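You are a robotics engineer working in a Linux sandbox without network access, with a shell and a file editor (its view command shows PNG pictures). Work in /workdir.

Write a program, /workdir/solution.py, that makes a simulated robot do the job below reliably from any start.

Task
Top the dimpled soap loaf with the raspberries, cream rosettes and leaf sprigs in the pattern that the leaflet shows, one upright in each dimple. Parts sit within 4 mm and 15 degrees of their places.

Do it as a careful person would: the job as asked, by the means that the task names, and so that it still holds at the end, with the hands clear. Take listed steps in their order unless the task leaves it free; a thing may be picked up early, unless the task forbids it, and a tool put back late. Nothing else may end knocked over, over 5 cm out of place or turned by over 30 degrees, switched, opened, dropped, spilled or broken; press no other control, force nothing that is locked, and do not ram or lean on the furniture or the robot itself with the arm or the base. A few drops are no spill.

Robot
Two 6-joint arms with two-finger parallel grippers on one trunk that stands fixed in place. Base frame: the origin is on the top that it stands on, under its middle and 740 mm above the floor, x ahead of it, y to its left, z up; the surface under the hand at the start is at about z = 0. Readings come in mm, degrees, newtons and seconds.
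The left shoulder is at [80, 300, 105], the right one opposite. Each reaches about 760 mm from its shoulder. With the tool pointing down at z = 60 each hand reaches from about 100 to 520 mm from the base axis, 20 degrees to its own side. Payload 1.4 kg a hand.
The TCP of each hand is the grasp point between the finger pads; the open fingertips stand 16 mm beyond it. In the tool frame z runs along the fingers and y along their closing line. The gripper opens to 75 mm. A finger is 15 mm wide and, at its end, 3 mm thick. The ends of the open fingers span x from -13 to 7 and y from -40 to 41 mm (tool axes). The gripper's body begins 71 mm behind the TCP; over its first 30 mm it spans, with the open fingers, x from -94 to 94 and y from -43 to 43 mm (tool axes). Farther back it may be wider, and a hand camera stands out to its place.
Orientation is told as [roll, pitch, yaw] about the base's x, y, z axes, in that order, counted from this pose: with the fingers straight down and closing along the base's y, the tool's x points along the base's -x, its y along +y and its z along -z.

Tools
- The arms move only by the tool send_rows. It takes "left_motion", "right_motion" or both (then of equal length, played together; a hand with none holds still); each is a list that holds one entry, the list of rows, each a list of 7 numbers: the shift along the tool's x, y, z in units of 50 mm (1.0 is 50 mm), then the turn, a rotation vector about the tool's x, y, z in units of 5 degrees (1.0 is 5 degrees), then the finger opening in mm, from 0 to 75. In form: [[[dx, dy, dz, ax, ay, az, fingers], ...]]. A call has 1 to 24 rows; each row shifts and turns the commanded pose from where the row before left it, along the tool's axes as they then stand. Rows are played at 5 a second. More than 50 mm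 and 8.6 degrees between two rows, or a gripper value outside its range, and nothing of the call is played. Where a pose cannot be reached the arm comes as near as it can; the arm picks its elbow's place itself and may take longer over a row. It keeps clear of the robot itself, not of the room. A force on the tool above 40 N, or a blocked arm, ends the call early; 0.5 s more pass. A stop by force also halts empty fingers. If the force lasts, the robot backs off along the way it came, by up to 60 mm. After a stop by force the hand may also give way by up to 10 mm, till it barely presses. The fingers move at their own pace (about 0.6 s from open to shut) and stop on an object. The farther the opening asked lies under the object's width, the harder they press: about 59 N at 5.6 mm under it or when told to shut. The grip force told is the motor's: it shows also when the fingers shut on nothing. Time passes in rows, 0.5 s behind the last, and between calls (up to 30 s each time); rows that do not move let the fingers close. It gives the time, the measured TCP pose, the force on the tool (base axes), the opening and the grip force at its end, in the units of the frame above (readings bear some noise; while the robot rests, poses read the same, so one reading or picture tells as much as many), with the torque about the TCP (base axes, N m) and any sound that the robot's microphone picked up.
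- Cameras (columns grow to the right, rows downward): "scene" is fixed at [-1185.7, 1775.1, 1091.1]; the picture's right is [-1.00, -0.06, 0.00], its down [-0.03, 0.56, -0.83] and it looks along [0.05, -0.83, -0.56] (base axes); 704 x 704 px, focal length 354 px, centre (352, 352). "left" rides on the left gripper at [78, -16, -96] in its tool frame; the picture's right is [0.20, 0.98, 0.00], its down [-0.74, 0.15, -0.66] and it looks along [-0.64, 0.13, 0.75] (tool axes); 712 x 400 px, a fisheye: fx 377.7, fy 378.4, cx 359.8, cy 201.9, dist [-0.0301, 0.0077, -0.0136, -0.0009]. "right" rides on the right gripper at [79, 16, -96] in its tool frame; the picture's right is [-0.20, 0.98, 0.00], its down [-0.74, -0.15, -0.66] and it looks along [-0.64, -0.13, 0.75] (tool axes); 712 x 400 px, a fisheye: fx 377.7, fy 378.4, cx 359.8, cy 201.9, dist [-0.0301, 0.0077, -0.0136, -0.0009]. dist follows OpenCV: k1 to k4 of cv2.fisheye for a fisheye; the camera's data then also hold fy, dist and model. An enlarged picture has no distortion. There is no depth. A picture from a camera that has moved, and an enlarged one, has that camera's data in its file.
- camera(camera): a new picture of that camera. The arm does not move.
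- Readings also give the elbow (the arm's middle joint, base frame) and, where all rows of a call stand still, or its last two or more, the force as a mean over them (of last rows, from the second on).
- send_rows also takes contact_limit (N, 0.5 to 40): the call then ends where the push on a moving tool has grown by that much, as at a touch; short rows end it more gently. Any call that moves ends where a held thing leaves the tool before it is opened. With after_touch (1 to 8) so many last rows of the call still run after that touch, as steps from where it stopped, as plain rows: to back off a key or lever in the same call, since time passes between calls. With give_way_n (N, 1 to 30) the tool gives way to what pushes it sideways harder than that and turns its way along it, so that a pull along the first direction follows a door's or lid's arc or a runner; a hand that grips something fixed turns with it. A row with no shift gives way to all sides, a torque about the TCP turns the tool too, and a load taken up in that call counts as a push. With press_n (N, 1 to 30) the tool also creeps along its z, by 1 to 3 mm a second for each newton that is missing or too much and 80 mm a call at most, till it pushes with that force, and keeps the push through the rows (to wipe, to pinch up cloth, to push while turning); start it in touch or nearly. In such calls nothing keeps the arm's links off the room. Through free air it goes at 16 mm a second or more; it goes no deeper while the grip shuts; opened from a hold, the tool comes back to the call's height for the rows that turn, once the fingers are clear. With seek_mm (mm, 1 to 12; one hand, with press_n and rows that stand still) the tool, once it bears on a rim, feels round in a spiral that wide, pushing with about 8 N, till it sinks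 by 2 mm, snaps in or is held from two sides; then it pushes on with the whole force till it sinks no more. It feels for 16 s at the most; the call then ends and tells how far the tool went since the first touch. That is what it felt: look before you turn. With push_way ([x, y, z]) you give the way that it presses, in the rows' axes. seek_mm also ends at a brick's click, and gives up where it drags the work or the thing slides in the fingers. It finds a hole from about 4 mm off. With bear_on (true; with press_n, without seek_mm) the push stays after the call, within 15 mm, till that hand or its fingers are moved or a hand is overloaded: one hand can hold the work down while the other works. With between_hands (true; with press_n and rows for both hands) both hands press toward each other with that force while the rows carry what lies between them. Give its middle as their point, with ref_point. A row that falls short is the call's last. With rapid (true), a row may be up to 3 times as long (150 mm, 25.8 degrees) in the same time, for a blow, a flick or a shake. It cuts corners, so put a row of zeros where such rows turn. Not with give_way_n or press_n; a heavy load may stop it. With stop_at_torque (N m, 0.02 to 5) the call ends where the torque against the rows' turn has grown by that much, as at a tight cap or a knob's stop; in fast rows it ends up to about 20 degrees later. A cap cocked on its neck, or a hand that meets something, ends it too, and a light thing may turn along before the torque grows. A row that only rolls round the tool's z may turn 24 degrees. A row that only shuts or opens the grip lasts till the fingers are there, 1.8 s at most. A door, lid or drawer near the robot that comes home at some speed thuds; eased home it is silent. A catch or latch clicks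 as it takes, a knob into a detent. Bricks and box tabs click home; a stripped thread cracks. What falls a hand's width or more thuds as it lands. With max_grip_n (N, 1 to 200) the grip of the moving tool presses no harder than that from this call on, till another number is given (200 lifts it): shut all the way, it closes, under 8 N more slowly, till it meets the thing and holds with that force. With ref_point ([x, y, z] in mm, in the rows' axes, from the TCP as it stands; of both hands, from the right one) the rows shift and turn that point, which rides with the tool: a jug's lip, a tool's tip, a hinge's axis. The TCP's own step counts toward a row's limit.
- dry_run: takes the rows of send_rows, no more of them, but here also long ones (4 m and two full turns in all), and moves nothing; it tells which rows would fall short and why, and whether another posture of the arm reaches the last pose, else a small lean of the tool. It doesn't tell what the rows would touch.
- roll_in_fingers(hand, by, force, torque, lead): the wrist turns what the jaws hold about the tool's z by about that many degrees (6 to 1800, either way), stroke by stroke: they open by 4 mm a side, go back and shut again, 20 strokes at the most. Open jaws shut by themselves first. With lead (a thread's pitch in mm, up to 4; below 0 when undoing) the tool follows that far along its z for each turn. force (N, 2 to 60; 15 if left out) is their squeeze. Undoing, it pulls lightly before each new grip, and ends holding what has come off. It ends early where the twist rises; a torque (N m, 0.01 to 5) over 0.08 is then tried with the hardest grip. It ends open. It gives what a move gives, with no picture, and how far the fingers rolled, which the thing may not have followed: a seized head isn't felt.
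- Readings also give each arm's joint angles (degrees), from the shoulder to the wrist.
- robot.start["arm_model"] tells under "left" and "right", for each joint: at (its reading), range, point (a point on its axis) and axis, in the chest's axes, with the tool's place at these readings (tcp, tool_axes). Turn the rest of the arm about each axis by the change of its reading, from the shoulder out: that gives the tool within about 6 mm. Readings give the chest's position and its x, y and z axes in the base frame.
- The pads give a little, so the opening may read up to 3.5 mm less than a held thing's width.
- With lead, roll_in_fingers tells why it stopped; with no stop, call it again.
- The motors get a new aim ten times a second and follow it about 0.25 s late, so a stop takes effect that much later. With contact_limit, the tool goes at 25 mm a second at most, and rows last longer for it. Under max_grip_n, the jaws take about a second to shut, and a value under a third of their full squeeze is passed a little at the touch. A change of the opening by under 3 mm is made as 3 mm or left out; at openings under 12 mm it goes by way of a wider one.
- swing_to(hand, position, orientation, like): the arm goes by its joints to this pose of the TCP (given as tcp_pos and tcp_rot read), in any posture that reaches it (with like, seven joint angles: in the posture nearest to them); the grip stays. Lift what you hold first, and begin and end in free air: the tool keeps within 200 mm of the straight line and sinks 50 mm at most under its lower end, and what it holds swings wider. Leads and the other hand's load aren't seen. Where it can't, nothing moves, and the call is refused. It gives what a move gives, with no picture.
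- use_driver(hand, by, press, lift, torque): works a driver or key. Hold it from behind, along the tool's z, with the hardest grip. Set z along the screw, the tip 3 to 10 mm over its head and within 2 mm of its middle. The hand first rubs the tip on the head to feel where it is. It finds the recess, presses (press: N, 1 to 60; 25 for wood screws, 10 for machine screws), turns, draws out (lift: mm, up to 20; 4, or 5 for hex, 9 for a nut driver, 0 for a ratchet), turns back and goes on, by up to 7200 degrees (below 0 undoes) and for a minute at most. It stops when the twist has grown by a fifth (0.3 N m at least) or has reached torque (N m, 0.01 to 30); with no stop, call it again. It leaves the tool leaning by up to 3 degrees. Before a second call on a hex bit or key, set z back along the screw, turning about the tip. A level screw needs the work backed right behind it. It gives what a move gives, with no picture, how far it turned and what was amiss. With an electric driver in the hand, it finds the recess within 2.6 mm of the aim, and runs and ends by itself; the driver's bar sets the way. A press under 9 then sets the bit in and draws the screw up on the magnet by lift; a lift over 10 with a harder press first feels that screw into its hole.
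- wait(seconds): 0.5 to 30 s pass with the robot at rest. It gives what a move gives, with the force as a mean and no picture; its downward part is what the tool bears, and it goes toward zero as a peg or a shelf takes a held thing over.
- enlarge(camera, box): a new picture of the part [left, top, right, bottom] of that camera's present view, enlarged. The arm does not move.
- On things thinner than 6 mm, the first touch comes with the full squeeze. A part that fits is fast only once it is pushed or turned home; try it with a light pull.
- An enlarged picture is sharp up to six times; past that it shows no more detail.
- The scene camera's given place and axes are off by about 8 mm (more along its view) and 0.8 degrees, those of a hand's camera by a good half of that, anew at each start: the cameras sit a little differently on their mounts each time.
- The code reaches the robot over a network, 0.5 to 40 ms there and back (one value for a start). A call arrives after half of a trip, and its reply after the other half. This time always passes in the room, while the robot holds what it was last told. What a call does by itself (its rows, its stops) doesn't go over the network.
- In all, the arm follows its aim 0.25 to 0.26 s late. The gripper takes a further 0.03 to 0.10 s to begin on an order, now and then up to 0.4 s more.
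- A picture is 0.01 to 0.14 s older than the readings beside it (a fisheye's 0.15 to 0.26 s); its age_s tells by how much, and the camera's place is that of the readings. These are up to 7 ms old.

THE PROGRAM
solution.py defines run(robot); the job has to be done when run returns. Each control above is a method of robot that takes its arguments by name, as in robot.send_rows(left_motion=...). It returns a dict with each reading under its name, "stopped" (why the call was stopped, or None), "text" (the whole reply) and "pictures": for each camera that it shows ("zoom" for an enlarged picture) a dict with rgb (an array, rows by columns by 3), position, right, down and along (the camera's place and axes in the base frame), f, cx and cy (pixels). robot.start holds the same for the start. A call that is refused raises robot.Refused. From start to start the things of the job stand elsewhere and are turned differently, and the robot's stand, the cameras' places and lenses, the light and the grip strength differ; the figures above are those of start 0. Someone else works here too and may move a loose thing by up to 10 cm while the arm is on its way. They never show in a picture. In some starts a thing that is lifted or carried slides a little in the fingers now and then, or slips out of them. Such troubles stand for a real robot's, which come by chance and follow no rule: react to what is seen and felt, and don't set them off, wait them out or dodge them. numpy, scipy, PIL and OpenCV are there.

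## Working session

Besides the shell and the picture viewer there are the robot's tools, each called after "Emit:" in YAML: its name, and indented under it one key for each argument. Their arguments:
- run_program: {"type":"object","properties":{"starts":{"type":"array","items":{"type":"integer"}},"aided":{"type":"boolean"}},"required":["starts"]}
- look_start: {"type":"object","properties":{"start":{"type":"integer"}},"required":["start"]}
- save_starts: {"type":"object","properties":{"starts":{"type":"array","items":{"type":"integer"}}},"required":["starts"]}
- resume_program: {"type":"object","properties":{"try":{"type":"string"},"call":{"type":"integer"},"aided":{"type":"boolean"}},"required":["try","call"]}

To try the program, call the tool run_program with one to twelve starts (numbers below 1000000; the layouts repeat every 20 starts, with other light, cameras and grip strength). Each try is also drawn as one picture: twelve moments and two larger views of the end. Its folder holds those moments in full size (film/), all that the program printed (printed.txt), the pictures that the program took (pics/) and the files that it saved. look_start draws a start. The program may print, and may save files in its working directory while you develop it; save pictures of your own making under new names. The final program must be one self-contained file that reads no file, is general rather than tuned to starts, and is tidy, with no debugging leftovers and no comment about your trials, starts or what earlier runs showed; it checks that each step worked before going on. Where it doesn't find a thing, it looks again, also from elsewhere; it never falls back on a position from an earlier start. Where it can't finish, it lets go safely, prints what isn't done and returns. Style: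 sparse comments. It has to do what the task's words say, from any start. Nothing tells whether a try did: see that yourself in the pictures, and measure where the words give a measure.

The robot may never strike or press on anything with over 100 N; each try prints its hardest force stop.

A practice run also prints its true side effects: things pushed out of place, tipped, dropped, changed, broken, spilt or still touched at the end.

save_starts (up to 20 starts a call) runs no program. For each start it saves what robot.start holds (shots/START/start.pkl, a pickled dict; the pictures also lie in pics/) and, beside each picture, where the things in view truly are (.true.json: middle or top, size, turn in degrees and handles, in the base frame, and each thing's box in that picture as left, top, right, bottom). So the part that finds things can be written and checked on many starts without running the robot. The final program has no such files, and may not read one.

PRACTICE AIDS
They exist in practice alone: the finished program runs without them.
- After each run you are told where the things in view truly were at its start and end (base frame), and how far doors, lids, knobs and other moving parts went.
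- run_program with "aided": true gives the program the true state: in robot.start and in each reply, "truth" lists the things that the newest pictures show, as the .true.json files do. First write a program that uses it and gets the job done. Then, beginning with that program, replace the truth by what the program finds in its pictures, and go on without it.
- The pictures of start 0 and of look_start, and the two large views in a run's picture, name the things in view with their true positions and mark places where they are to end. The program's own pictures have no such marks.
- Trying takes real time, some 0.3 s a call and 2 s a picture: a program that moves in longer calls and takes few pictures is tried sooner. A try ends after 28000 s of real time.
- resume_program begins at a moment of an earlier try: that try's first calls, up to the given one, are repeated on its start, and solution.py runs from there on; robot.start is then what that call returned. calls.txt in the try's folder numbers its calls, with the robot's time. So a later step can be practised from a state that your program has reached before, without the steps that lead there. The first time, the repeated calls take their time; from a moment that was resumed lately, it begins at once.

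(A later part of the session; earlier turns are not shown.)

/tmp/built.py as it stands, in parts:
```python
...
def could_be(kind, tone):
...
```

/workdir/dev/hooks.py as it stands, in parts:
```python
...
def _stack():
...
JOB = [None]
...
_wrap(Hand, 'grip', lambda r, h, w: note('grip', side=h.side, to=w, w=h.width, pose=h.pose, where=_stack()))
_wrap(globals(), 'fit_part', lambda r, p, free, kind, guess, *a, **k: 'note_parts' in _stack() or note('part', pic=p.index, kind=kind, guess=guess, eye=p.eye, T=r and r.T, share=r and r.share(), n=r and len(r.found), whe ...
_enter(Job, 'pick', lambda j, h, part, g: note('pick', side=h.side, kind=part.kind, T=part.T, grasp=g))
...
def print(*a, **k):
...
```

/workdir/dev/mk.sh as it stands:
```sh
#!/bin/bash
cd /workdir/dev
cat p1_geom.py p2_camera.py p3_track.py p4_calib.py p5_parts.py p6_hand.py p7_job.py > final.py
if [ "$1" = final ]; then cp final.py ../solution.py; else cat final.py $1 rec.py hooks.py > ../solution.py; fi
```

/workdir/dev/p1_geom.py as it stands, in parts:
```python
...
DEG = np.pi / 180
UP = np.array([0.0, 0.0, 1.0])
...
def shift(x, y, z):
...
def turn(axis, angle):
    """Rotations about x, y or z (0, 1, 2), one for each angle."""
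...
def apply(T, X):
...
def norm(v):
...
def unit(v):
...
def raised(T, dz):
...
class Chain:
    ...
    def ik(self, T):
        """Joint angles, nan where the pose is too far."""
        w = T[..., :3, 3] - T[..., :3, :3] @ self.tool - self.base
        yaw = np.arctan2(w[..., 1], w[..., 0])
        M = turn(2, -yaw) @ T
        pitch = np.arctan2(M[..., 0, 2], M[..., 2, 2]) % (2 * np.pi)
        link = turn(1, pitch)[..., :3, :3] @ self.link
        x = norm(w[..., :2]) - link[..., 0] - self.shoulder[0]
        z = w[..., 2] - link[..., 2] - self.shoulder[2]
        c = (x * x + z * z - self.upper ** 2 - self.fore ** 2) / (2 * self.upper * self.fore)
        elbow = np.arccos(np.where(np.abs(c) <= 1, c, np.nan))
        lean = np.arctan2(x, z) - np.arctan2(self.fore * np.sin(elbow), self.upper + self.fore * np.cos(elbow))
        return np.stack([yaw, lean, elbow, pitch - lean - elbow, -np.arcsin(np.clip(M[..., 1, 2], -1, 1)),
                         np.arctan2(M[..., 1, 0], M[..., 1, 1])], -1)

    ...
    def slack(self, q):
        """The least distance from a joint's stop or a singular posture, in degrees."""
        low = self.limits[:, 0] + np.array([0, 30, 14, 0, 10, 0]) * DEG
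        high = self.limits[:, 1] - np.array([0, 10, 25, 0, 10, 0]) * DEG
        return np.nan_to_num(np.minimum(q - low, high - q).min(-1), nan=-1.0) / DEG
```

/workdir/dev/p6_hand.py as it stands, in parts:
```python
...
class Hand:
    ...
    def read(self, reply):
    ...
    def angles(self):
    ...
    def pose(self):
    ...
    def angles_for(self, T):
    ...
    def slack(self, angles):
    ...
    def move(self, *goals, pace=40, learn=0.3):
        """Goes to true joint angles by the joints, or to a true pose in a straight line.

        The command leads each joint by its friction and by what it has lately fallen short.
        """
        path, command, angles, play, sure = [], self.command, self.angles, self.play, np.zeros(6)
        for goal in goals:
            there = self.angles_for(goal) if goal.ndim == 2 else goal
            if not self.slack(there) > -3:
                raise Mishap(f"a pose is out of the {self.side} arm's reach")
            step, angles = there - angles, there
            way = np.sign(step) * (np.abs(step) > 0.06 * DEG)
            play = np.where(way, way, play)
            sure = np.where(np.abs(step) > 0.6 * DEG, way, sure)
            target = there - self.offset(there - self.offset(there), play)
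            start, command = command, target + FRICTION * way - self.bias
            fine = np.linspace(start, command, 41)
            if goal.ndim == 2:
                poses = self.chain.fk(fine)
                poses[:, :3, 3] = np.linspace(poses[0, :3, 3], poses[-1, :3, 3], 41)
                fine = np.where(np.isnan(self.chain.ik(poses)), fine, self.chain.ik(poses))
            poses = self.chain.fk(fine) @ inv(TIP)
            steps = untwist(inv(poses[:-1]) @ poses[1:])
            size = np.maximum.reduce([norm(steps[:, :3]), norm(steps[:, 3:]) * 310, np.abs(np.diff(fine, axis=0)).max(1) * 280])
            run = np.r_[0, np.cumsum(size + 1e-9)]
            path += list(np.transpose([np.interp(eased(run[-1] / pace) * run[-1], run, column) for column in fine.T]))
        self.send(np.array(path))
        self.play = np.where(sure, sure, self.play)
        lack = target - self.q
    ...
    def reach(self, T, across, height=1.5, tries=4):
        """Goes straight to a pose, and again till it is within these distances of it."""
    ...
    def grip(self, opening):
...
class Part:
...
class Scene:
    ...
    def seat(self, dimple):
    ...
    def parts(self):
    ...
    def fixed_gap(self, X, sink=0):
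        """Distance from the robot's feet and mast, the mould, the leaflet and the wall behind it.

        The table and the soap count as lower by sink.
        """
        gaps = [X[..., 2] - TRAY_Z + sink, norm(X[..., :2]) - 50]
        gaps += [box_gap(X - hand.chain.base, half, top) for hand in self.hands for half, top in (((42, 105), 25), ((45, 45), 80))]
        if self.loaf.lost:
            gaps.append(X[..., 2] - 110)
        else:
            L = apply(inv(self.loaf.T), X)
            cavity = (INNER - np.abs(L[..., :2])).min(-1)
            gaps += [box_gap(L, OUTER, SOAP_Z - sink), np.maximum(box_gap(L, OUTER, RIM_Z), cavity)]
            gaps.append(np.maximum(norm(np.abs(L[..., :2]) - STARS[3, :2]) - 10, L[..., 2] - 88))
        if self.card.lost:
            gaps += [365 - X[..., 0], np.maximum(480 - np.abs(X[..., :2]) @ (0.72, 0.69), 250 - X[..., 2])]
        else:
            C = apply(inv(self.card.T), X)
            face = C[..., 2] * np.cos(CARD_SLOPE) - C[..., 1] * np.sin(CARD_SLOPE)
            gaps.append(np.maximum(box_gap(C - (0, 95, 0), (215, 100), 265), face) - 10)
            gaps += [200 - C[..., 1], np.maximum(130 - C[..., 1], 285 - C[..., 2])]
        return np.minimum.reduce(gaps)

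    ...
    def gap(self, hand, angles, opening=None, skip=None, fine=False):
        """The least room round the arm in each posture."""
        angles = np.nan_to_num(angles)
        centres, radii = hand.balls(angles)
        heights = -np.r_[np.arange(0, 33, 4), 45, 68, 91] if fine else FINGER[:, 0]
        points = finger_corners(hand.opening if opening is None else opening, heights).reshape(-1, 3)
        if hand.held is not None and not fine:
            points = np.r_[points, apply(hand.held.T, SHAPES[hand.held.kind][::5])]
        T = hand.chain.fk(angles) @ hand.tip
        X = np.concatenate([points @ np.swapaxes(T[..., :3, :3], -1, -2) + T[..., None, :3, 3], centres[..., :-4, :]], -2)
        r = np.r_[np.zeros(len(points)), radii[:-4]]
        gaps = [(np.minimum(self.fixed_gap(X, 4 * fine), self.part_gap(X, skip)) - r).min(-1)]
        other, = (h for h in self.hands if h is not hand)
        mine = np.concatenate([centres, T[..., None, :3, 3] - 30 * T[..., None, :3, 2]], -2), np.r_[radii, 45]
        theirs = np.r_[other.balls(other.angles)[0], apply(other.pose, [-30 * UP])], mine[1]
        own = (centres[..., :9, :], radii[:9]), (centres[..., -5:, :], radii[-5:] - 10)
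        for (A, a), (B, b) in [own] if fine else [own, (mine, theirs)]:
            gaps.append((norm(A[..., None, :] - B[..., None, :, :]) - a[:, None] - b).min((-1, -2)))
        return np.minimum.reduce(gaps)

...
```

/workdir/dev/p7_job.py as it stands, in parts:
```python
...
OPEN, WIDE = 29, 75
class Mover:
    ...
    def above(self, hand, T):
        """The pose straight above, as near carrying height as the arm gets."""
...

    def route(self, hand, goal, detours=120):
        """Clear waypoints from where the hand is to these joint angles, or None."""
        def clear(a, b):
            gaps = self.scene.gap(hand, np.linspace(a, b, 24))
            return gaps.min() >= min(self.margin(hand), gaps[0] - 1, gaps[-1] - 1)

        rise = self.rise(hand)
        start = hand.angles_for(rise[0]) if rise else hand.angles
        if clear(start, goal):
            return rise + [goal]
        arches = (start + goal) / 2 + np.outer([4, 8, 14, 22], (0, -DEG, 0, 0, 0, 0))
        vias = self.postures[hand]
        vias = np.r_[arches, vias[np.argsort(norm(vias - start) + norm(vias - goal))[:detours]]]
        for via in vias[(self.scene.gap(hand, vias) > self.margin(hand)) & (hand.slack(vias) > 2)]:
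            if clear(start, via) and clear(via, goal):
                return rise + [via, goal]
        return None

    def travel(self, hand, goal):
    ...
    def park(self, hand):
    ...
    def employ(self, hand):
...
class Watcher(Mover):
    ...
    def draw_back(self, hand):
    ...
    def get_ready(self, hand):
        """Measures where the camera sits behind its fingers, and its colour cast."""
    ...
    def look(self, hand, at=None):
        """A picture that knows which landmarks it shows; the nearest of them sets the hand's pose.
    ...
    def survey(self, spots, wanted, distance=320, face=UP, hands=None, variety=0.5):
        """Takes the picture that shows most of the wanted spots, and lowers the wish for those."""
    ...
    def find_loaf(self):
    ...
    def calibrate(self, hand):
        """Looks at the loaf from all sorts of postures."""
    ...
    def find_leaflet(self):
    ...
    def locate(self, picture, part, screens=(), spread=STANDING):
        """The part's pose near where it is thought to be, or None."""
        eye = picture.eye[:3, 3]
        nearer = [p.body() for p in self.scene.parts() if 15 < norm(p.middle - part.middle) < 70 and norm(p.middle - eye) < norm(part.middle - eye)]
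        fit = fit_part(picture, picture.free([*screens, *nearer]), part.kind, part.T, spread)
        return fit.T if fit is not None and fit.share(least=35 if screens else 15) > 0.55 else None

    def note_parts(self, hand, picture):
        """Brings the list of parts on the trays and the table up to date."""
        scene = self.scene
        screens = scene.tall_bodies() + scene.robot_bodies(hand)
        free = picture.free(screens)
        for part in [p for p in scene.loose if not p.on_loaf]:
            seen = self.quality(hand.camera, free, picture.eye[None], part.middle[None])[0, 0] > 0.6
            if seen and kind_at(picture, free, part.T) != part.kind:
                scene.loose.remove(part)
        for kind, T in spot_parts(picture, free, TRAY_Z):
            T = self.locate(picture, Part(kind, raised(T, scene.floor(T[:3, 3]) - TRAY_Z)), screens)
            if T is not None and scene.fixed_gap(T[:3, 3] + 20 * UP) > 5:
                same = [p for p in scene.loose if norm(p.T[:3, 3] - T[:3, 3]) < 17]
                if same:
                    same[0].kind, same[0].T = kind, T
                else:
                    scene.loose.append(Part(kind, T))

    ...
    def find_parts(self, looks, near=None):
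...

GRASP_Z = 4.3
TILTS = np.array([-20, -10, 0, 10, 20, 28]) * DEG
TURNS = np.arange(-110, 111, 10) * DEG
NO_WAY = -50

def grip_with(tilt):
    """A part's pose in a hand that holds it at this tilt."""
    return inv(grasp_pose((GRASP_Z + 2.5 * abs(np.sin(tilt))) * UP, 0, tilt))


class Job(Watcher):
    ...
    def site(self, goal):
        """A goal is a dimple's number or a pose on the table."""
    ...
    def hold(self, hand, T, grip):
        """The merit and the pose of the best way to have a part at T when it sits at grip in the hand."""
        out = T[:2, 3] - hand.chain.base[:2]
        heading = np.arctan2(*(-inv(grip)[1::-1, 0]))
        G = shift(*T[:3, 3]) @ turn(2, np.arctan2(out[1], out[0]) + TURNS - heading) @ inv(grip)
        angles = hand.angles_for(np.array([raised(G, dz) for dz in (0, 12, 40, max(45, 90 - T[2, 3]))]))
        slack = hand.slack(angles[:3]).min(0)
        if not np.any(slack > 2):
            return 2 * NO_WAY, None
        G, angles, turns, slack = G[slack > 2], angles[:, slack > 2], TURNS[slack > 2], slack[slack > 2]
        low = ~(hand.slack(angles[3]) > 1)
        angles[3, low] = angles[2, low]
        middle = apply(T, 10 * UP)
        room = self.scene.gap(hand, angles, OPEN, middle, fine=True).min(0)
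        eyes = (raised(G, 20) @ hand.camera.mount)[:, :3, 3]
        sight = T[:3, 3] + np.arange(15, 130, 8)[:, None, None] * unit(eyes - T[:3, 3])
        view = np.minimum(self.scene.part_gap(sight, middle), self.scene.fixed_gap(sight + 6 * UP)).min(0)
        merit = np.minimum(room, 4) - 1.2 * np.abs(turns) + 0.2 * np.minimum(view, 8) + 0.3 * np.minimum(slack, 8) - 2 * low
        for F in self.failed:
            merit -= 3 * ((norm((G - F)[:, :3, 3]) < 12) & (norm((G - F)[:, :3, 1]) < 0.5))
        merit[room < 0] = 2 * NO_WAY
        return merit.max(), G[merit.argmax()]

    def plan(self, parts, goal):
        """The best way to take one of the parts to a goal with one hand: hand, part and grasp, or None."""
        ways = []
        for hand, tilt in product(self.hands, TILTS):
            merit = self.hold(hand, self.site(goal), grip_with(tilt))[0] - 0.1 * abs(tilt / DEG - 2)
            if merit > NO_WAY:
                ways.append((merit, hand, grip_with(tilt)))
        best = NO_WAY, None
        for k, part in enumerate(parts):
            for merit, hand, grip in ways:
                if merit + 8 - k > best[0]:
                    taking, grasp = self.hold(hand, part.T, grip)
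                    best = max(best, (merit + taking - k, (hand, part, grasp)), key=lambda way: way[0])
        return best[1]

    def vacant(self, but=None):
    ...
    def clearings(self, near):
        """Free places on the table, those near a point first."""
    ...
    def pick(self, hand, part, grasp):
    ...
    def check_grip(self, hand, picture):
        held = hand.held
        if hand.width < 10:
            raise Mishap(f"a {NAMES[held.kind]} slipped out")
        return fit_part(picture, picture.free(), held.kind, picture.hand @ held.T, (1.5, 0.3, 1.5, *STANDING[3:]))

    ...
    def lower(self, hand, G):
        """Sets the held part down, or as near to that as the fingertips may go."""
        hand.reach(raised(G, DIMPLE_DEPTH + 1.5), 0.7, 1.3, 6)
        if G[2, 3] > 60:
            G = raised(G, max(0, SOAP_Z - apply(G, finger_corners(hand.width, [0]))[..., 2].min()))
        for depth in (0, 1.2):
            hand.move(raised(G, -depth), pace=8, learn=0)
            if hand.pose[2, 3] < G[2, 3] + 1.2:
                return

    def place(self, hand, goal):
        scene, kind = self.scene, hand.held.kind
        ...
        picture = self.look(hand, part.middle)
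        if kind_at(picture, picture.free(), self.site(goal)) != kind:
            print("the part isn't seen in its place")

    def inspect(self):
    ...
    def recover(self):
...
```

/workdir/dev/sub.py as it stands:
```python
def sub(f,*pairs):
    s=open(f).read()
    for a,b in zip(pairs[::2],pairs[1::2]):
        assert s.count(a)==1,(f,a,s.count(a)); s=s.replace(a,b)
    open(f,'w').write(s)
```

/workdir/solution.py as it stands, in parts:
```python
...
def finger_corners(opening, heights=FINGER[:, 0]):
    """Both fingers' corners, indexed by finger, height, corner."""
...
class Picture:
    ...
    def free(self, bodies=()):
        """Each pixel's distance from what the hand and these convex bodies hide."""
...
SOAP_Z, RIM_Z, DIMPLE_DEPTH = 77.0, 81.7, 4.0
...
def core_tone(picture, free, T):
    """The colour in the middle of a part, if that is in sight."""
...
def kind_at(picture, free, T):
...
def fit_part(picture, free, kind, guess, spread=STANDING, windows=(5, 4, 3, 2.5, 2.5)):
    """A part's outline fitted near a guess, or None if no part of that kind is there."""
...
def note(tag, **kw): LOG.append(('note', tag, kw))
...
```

```bash
cd /workdir/dev && cat > x.py <<'E'
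from sub import sub
sub('p1_geom.py','''"""Joint angles, nan where the pose is too far."""''','''"""Joint angles; the elbow is straight where the pose is too far."""''',
 'np.arccos(np.where(np.abs(c) <= 1, c, np.nan))','np.arccos(np.clip(c, -1, 1))',
 '[0, 30, 14, 0, 10, 0]','[0, 30, 28, 0, 10, 0]',
 'np.nan_to_num(np.minimum(q - low, high - q).min(-1), nan=-1.0) / DEG','np.minimum(q - low, high - q).min(-1) / DEG')
sub('p6_hand.py','fine = np.where(np.isnan(self.chain.ik(poses)), fine, self.chain.ik(poses))','fine = self.chain.ik(poses)',
 '        angles = np.nan_to_num(angles)\n','', 'if not self.slack(there) > -3:','if self.slack(there) < -4:',
 '480 - np.abs','535 - np.abs','4 * fine','8 * fine')
sub('p7_job.py','def route(self, hand, goal, detours=120):','def route(self, hand, goal, detours=1500):',
 'GRASP_Z = 4.3\n','GRASP_Z = 4.3, 5.3, 6.3\n',
 'def grip_with(tilt):','def grip_with(kind, tilt):','(GRASP_Z + 2.5','(GRASP_Z[kind] + 2.5',
 '''            merit = self.hold(hand, self.site(goal), grip_with(tilt))[0] - 0.1 * abs(tilt / DEG - 2)
            if merit > NO_WAY:
                ways.append((merit, hand, grip_with(tilt)))''','''            grip = grip_with(parts[0].kind, tilt)
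            merit = self.hold(hand, self.site(goal), grip)[0] - 0.1 * abs(tilt / DEG - 2)
            if merit > NO_WAY:
                ways.append((merit, hand, grip))''',
 'low = ~(hand.slack(angles[3]) > 1)','low = hand.slack(angles[3]) < 1',
 'fit = fit_part(picture, picture.free([*screens, *nearer]), part.kind, part.T, spread)','fit = fit_part([(picture, picture.free([*screens, *nearer]))], part.kind, part.T, spread)',
 'if seen and kind_at(picture, free, part.T) != part.kind:','if seen and not could_be(part.kind, core_tone(picture, free, part.T)):',
 'return fit_part(picture, picture.free(), held.kind,','return fit_part([(picture, picture.free())], held.kind,',
 'if kind_at(picture, picture.free(), self.site(goal)) != kind:','if not could_be(kind, core_tone(picture, picture.free(), self.site(goal))):',
 '''        """Sets the held part down, or as near to that as the fingertips may go."""
        hand.reach(raised(G, DIMPLE_DEPTH + 1.5), 0.7, 1.3, 6)
        if G[2, 3] > 60:
            G = raised(G, max(0, SOAP_Z - apply(G, finger_corners(hand.width, [0]))[..., 2].min()))
        for depth in (0, 1.2):
            hand.move(raised(G, -depth), pace=8, learn=0)
            if hand.pose[2, 3] < G[2, 3] + 1.2:
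                return
''','''        """Slides the held part into a dimple from behind its middle, so that it can't stay on the edge."""
        ahead = unit(-G[:3, 0] * (1, 1, 0))
        hand.reach(shift(*(DIMPLE_DEPTH + 1.5) * UP - 1.7 * ahead) @ G, 0.7, 1.3, 6)
        G = raised(G, max(0, SOAP_Z - apply(G, finger_corners(hand.width, [0]))[..., 2].min()))
        hand.move(shift(*-0.5 * UP - 1.7 * ahead) @ G, pace=8, learn=0)
        for extra in (0, 1):
            hand.move(shift(*(1.5 + extra) * ahead - (0.5 + extra / 2) * UP) @ G, pace=8, learn=0)
            miss = (hand.pose - G)[:3, 3]
            if miss @ ahead > 0.5 and miss[2] < 2:
                return
''')
sub('hooks.py',"lambda r, p, free, kind, guess, *a, **k: 'note_parts' in _stack() or note('part', pic=p.index, kind=kind, guess=guess, eye=p.eye,","lambda r, v, kind, guess, *a, **k: 'note_parts' in _stack() or 'attitude' in _stack() or note('part', pic=v[0][0].index, kind=kind, guess=guess, eye=v[0][0].eye,")
E
python x.py; cat > ex8.py <<'E'


# ---- experiment: slide-in with deliberate errors; dropped parts from several sides
def run(robot):
    job = Job(robot); JOB[0] = job; scene = job.scene
    rng = np.random.default_rng(int(abs(robot.start['left_tcp_pos'][0]) * 1000))
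    for hand in job.hands: job.draw_back(hand)
    for hand in job.hands: job.get_ready(hand)
    job.find_loaf()
    for hand in job.hands: job.calibrate(hand)
    job.find_leaflet(); job.find_parts(8)
    errors = list(rng.permutation([3, -3, 2.5, -2.5, 3.5, -3.5, 3, -3]))
    lower = job.lower
    def wrong(hand, G):
        e = errors.pop() if errors else 0; note('error', e=e)
        lower(hand, shift(*unit(-G[:3, 0] * (1, 1, 0)) * e) @ G)
    job.lower = wrong
    def nearest(kind): return sorted((p for p in scene.loose if p.kind == kind and not hasattr(p, 'dropped')), key=lambda p: min(norm(p.middle - h.chain.base) for h in job.hands))
    for kind in [1, 1, 1, 1, 1, 1, 2, 2]:
        try:
            job.recover()
            for goal in [i for i in job.vacant() if scene.pattern[i] == kind]:
                way = nearest(kind) and job.plan(nearest(kind), goal)
                if way:
                    job.pick(*way); job.place(way[0], goal); break
        except Mishap as m: print(m)
    try: job.inspect()
    except Mishap as m: print(m)
    KIND = {'rasp': 0, 'crea': 1, 'leaf': 2}; drops = []
    for kind, where in zip([1, 1, 1, 1, 1, 0, 0, 0, 0, 0, 2, 2, 2], rng.permutation(list('ttttttyyyylll'))):
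        try:
            job.recover()
            if kind == 1:
                i = [i for i in scene.topped if scene.pattern[i] == 1][0]; scene.topped.remove(i); scene.loose.append(Part(1, scene.seat(i))); parts = scene.loose[-1:]
            else: parts = nearest(kind)
            for k in range(12):
                if where == 't': C = job.clearings((250, rng.uniform(-300, 300), 0))[:5]; site = C[rng.integers(len(C))]
                elif where == 'l': site = scene.loaf.T @ shift(rng.uniform(-120, 120), rng.uniform(-15, 15), 105)
                else: site = scene.trays[rng.integers(2)].T @ shift(*rng.uniform(-50, 50, 2), 40)
                way = parts and job.plan(parts, site)
                if way: break
            else: continue
            hand = way[0]; job.pick(*way)
            G = job.hold(hand, site, hand.held.T)[1]
            job.travel(hand, job.above(hand, G))
            T = hand.pose @ turn(1, rng.choice([-1, 1]) * 0.3)
            if hand.slack(hand.angles_for(T)) > 0 and scene.gap(hand, hand.angles_for(T)) > 3: hand.move(T)
            hand.grip(45); hand.held = None; drops.append((kind, hand.pose[:3, 3] * (1, 1, 0) + (88 if where == 'l' else 12) * UP))
            note('dropped', kind=kind, at=drops[-1][1])
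            job.note_parts(*job.survey(drops[-1][1][None], np.ones(1), 250))
            mine = [y for y in robot.truth if y['size'][0] < 40 and KIND[y['name'][:4]] == kind]
            if not mine: continue
            y = min(mine, key=lambda y: norm((y['centre'] - drops[-1][1])[:2]) - 40 * (y['tilt'] > 5)); c = np.array(y['centre'])
            print('dropped', where, kind, drops[-1][1].round(), c, y['tilt'])
            scene.loose = [p for p in scene.loose if norm(p.middle - c) > 14]
            part = Part(kind, shift(*c - 10 * UP)); part.dropped = True; scene.loose.append(part)
            if y['tilt'] > 20 or rng.random() < 0.3:
                a = rng.uniform(0, 7)
                for k in range(3):
                    job.survey(c[None], np.ones(1), 170, unit(UP + apply(turn(2, a + 2.1 * k), (0.8, 0, 0))))
                ways = [(*job.hold(h, part.T, grip_with(kind, t)), h) for h in job.hands for t in (0, 0.2)]
                merit, G, hand = max(ways, key=lambda w: w[0])
                if merit > NO_WAY:
                    job.employ(hand); hand.opening = OPEN; job.travel(hand, job.above(hand, G)); job.look(hand, c)
                    hand.move(raised(G, 36)); job.look(hand, c); hand.move(raised(G, 26)); job.look(hand, c)
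        except Exception as m: print(repr(m))
    try: job.inspect()
    except Mishap as m: print(m)
    for hand in job.hands: job.park(hand)
E
./mk.sh ex8.py; python -c "import ast;ast.parse(open('../solution.py').read())"; head -20 mock.py
```

```text
import sys,pickle,numpy as np,importlib.util
spec=importlib.util.spec_from_file_location('sol','/workdir/solution.py'); S=importlib.util.module_from_spec(spec); spec.loader.exec_module(S)
class M:
    Refused=Exception
    def __init__(s):
        s.start=pickle.load(open('../shots/0/start.pkl','rb')); s.r=dict(s.start); s.r['stopped']=None
        s.T={h:S.pose(S.Rotation.from_euler('xyz',s.r[h+'_tcp_rot'],degrees=True).as_matrix(),s.r[h+'_tcp_pos'])@S.DOWN for h in('left','right')}
    def send_rows(s,**k):
        for h in s.T:
            for r in k.get(h+'_motion',[[]])[0]: s.T[h]=s.T[h]@S.twist(np.array(r[:6])*([50]*3+[5*S.DEG]*3))
            s.r[h+'_tcp_pos']=s.T[h][:3,3]; s.r[h+'_tcp_rot']=S.Rotation.from_matrix((s.T[h]@S.DOWN)[:3,:3]).as_euler('xyz',degrees=True)
        return dict(s.r)
    def camera(s,camera): print(camera,s.r[camera+'_tcp_pos'],s.r[camera+'_tcp_rot']); return dict(s.r)
S._run(M())
```

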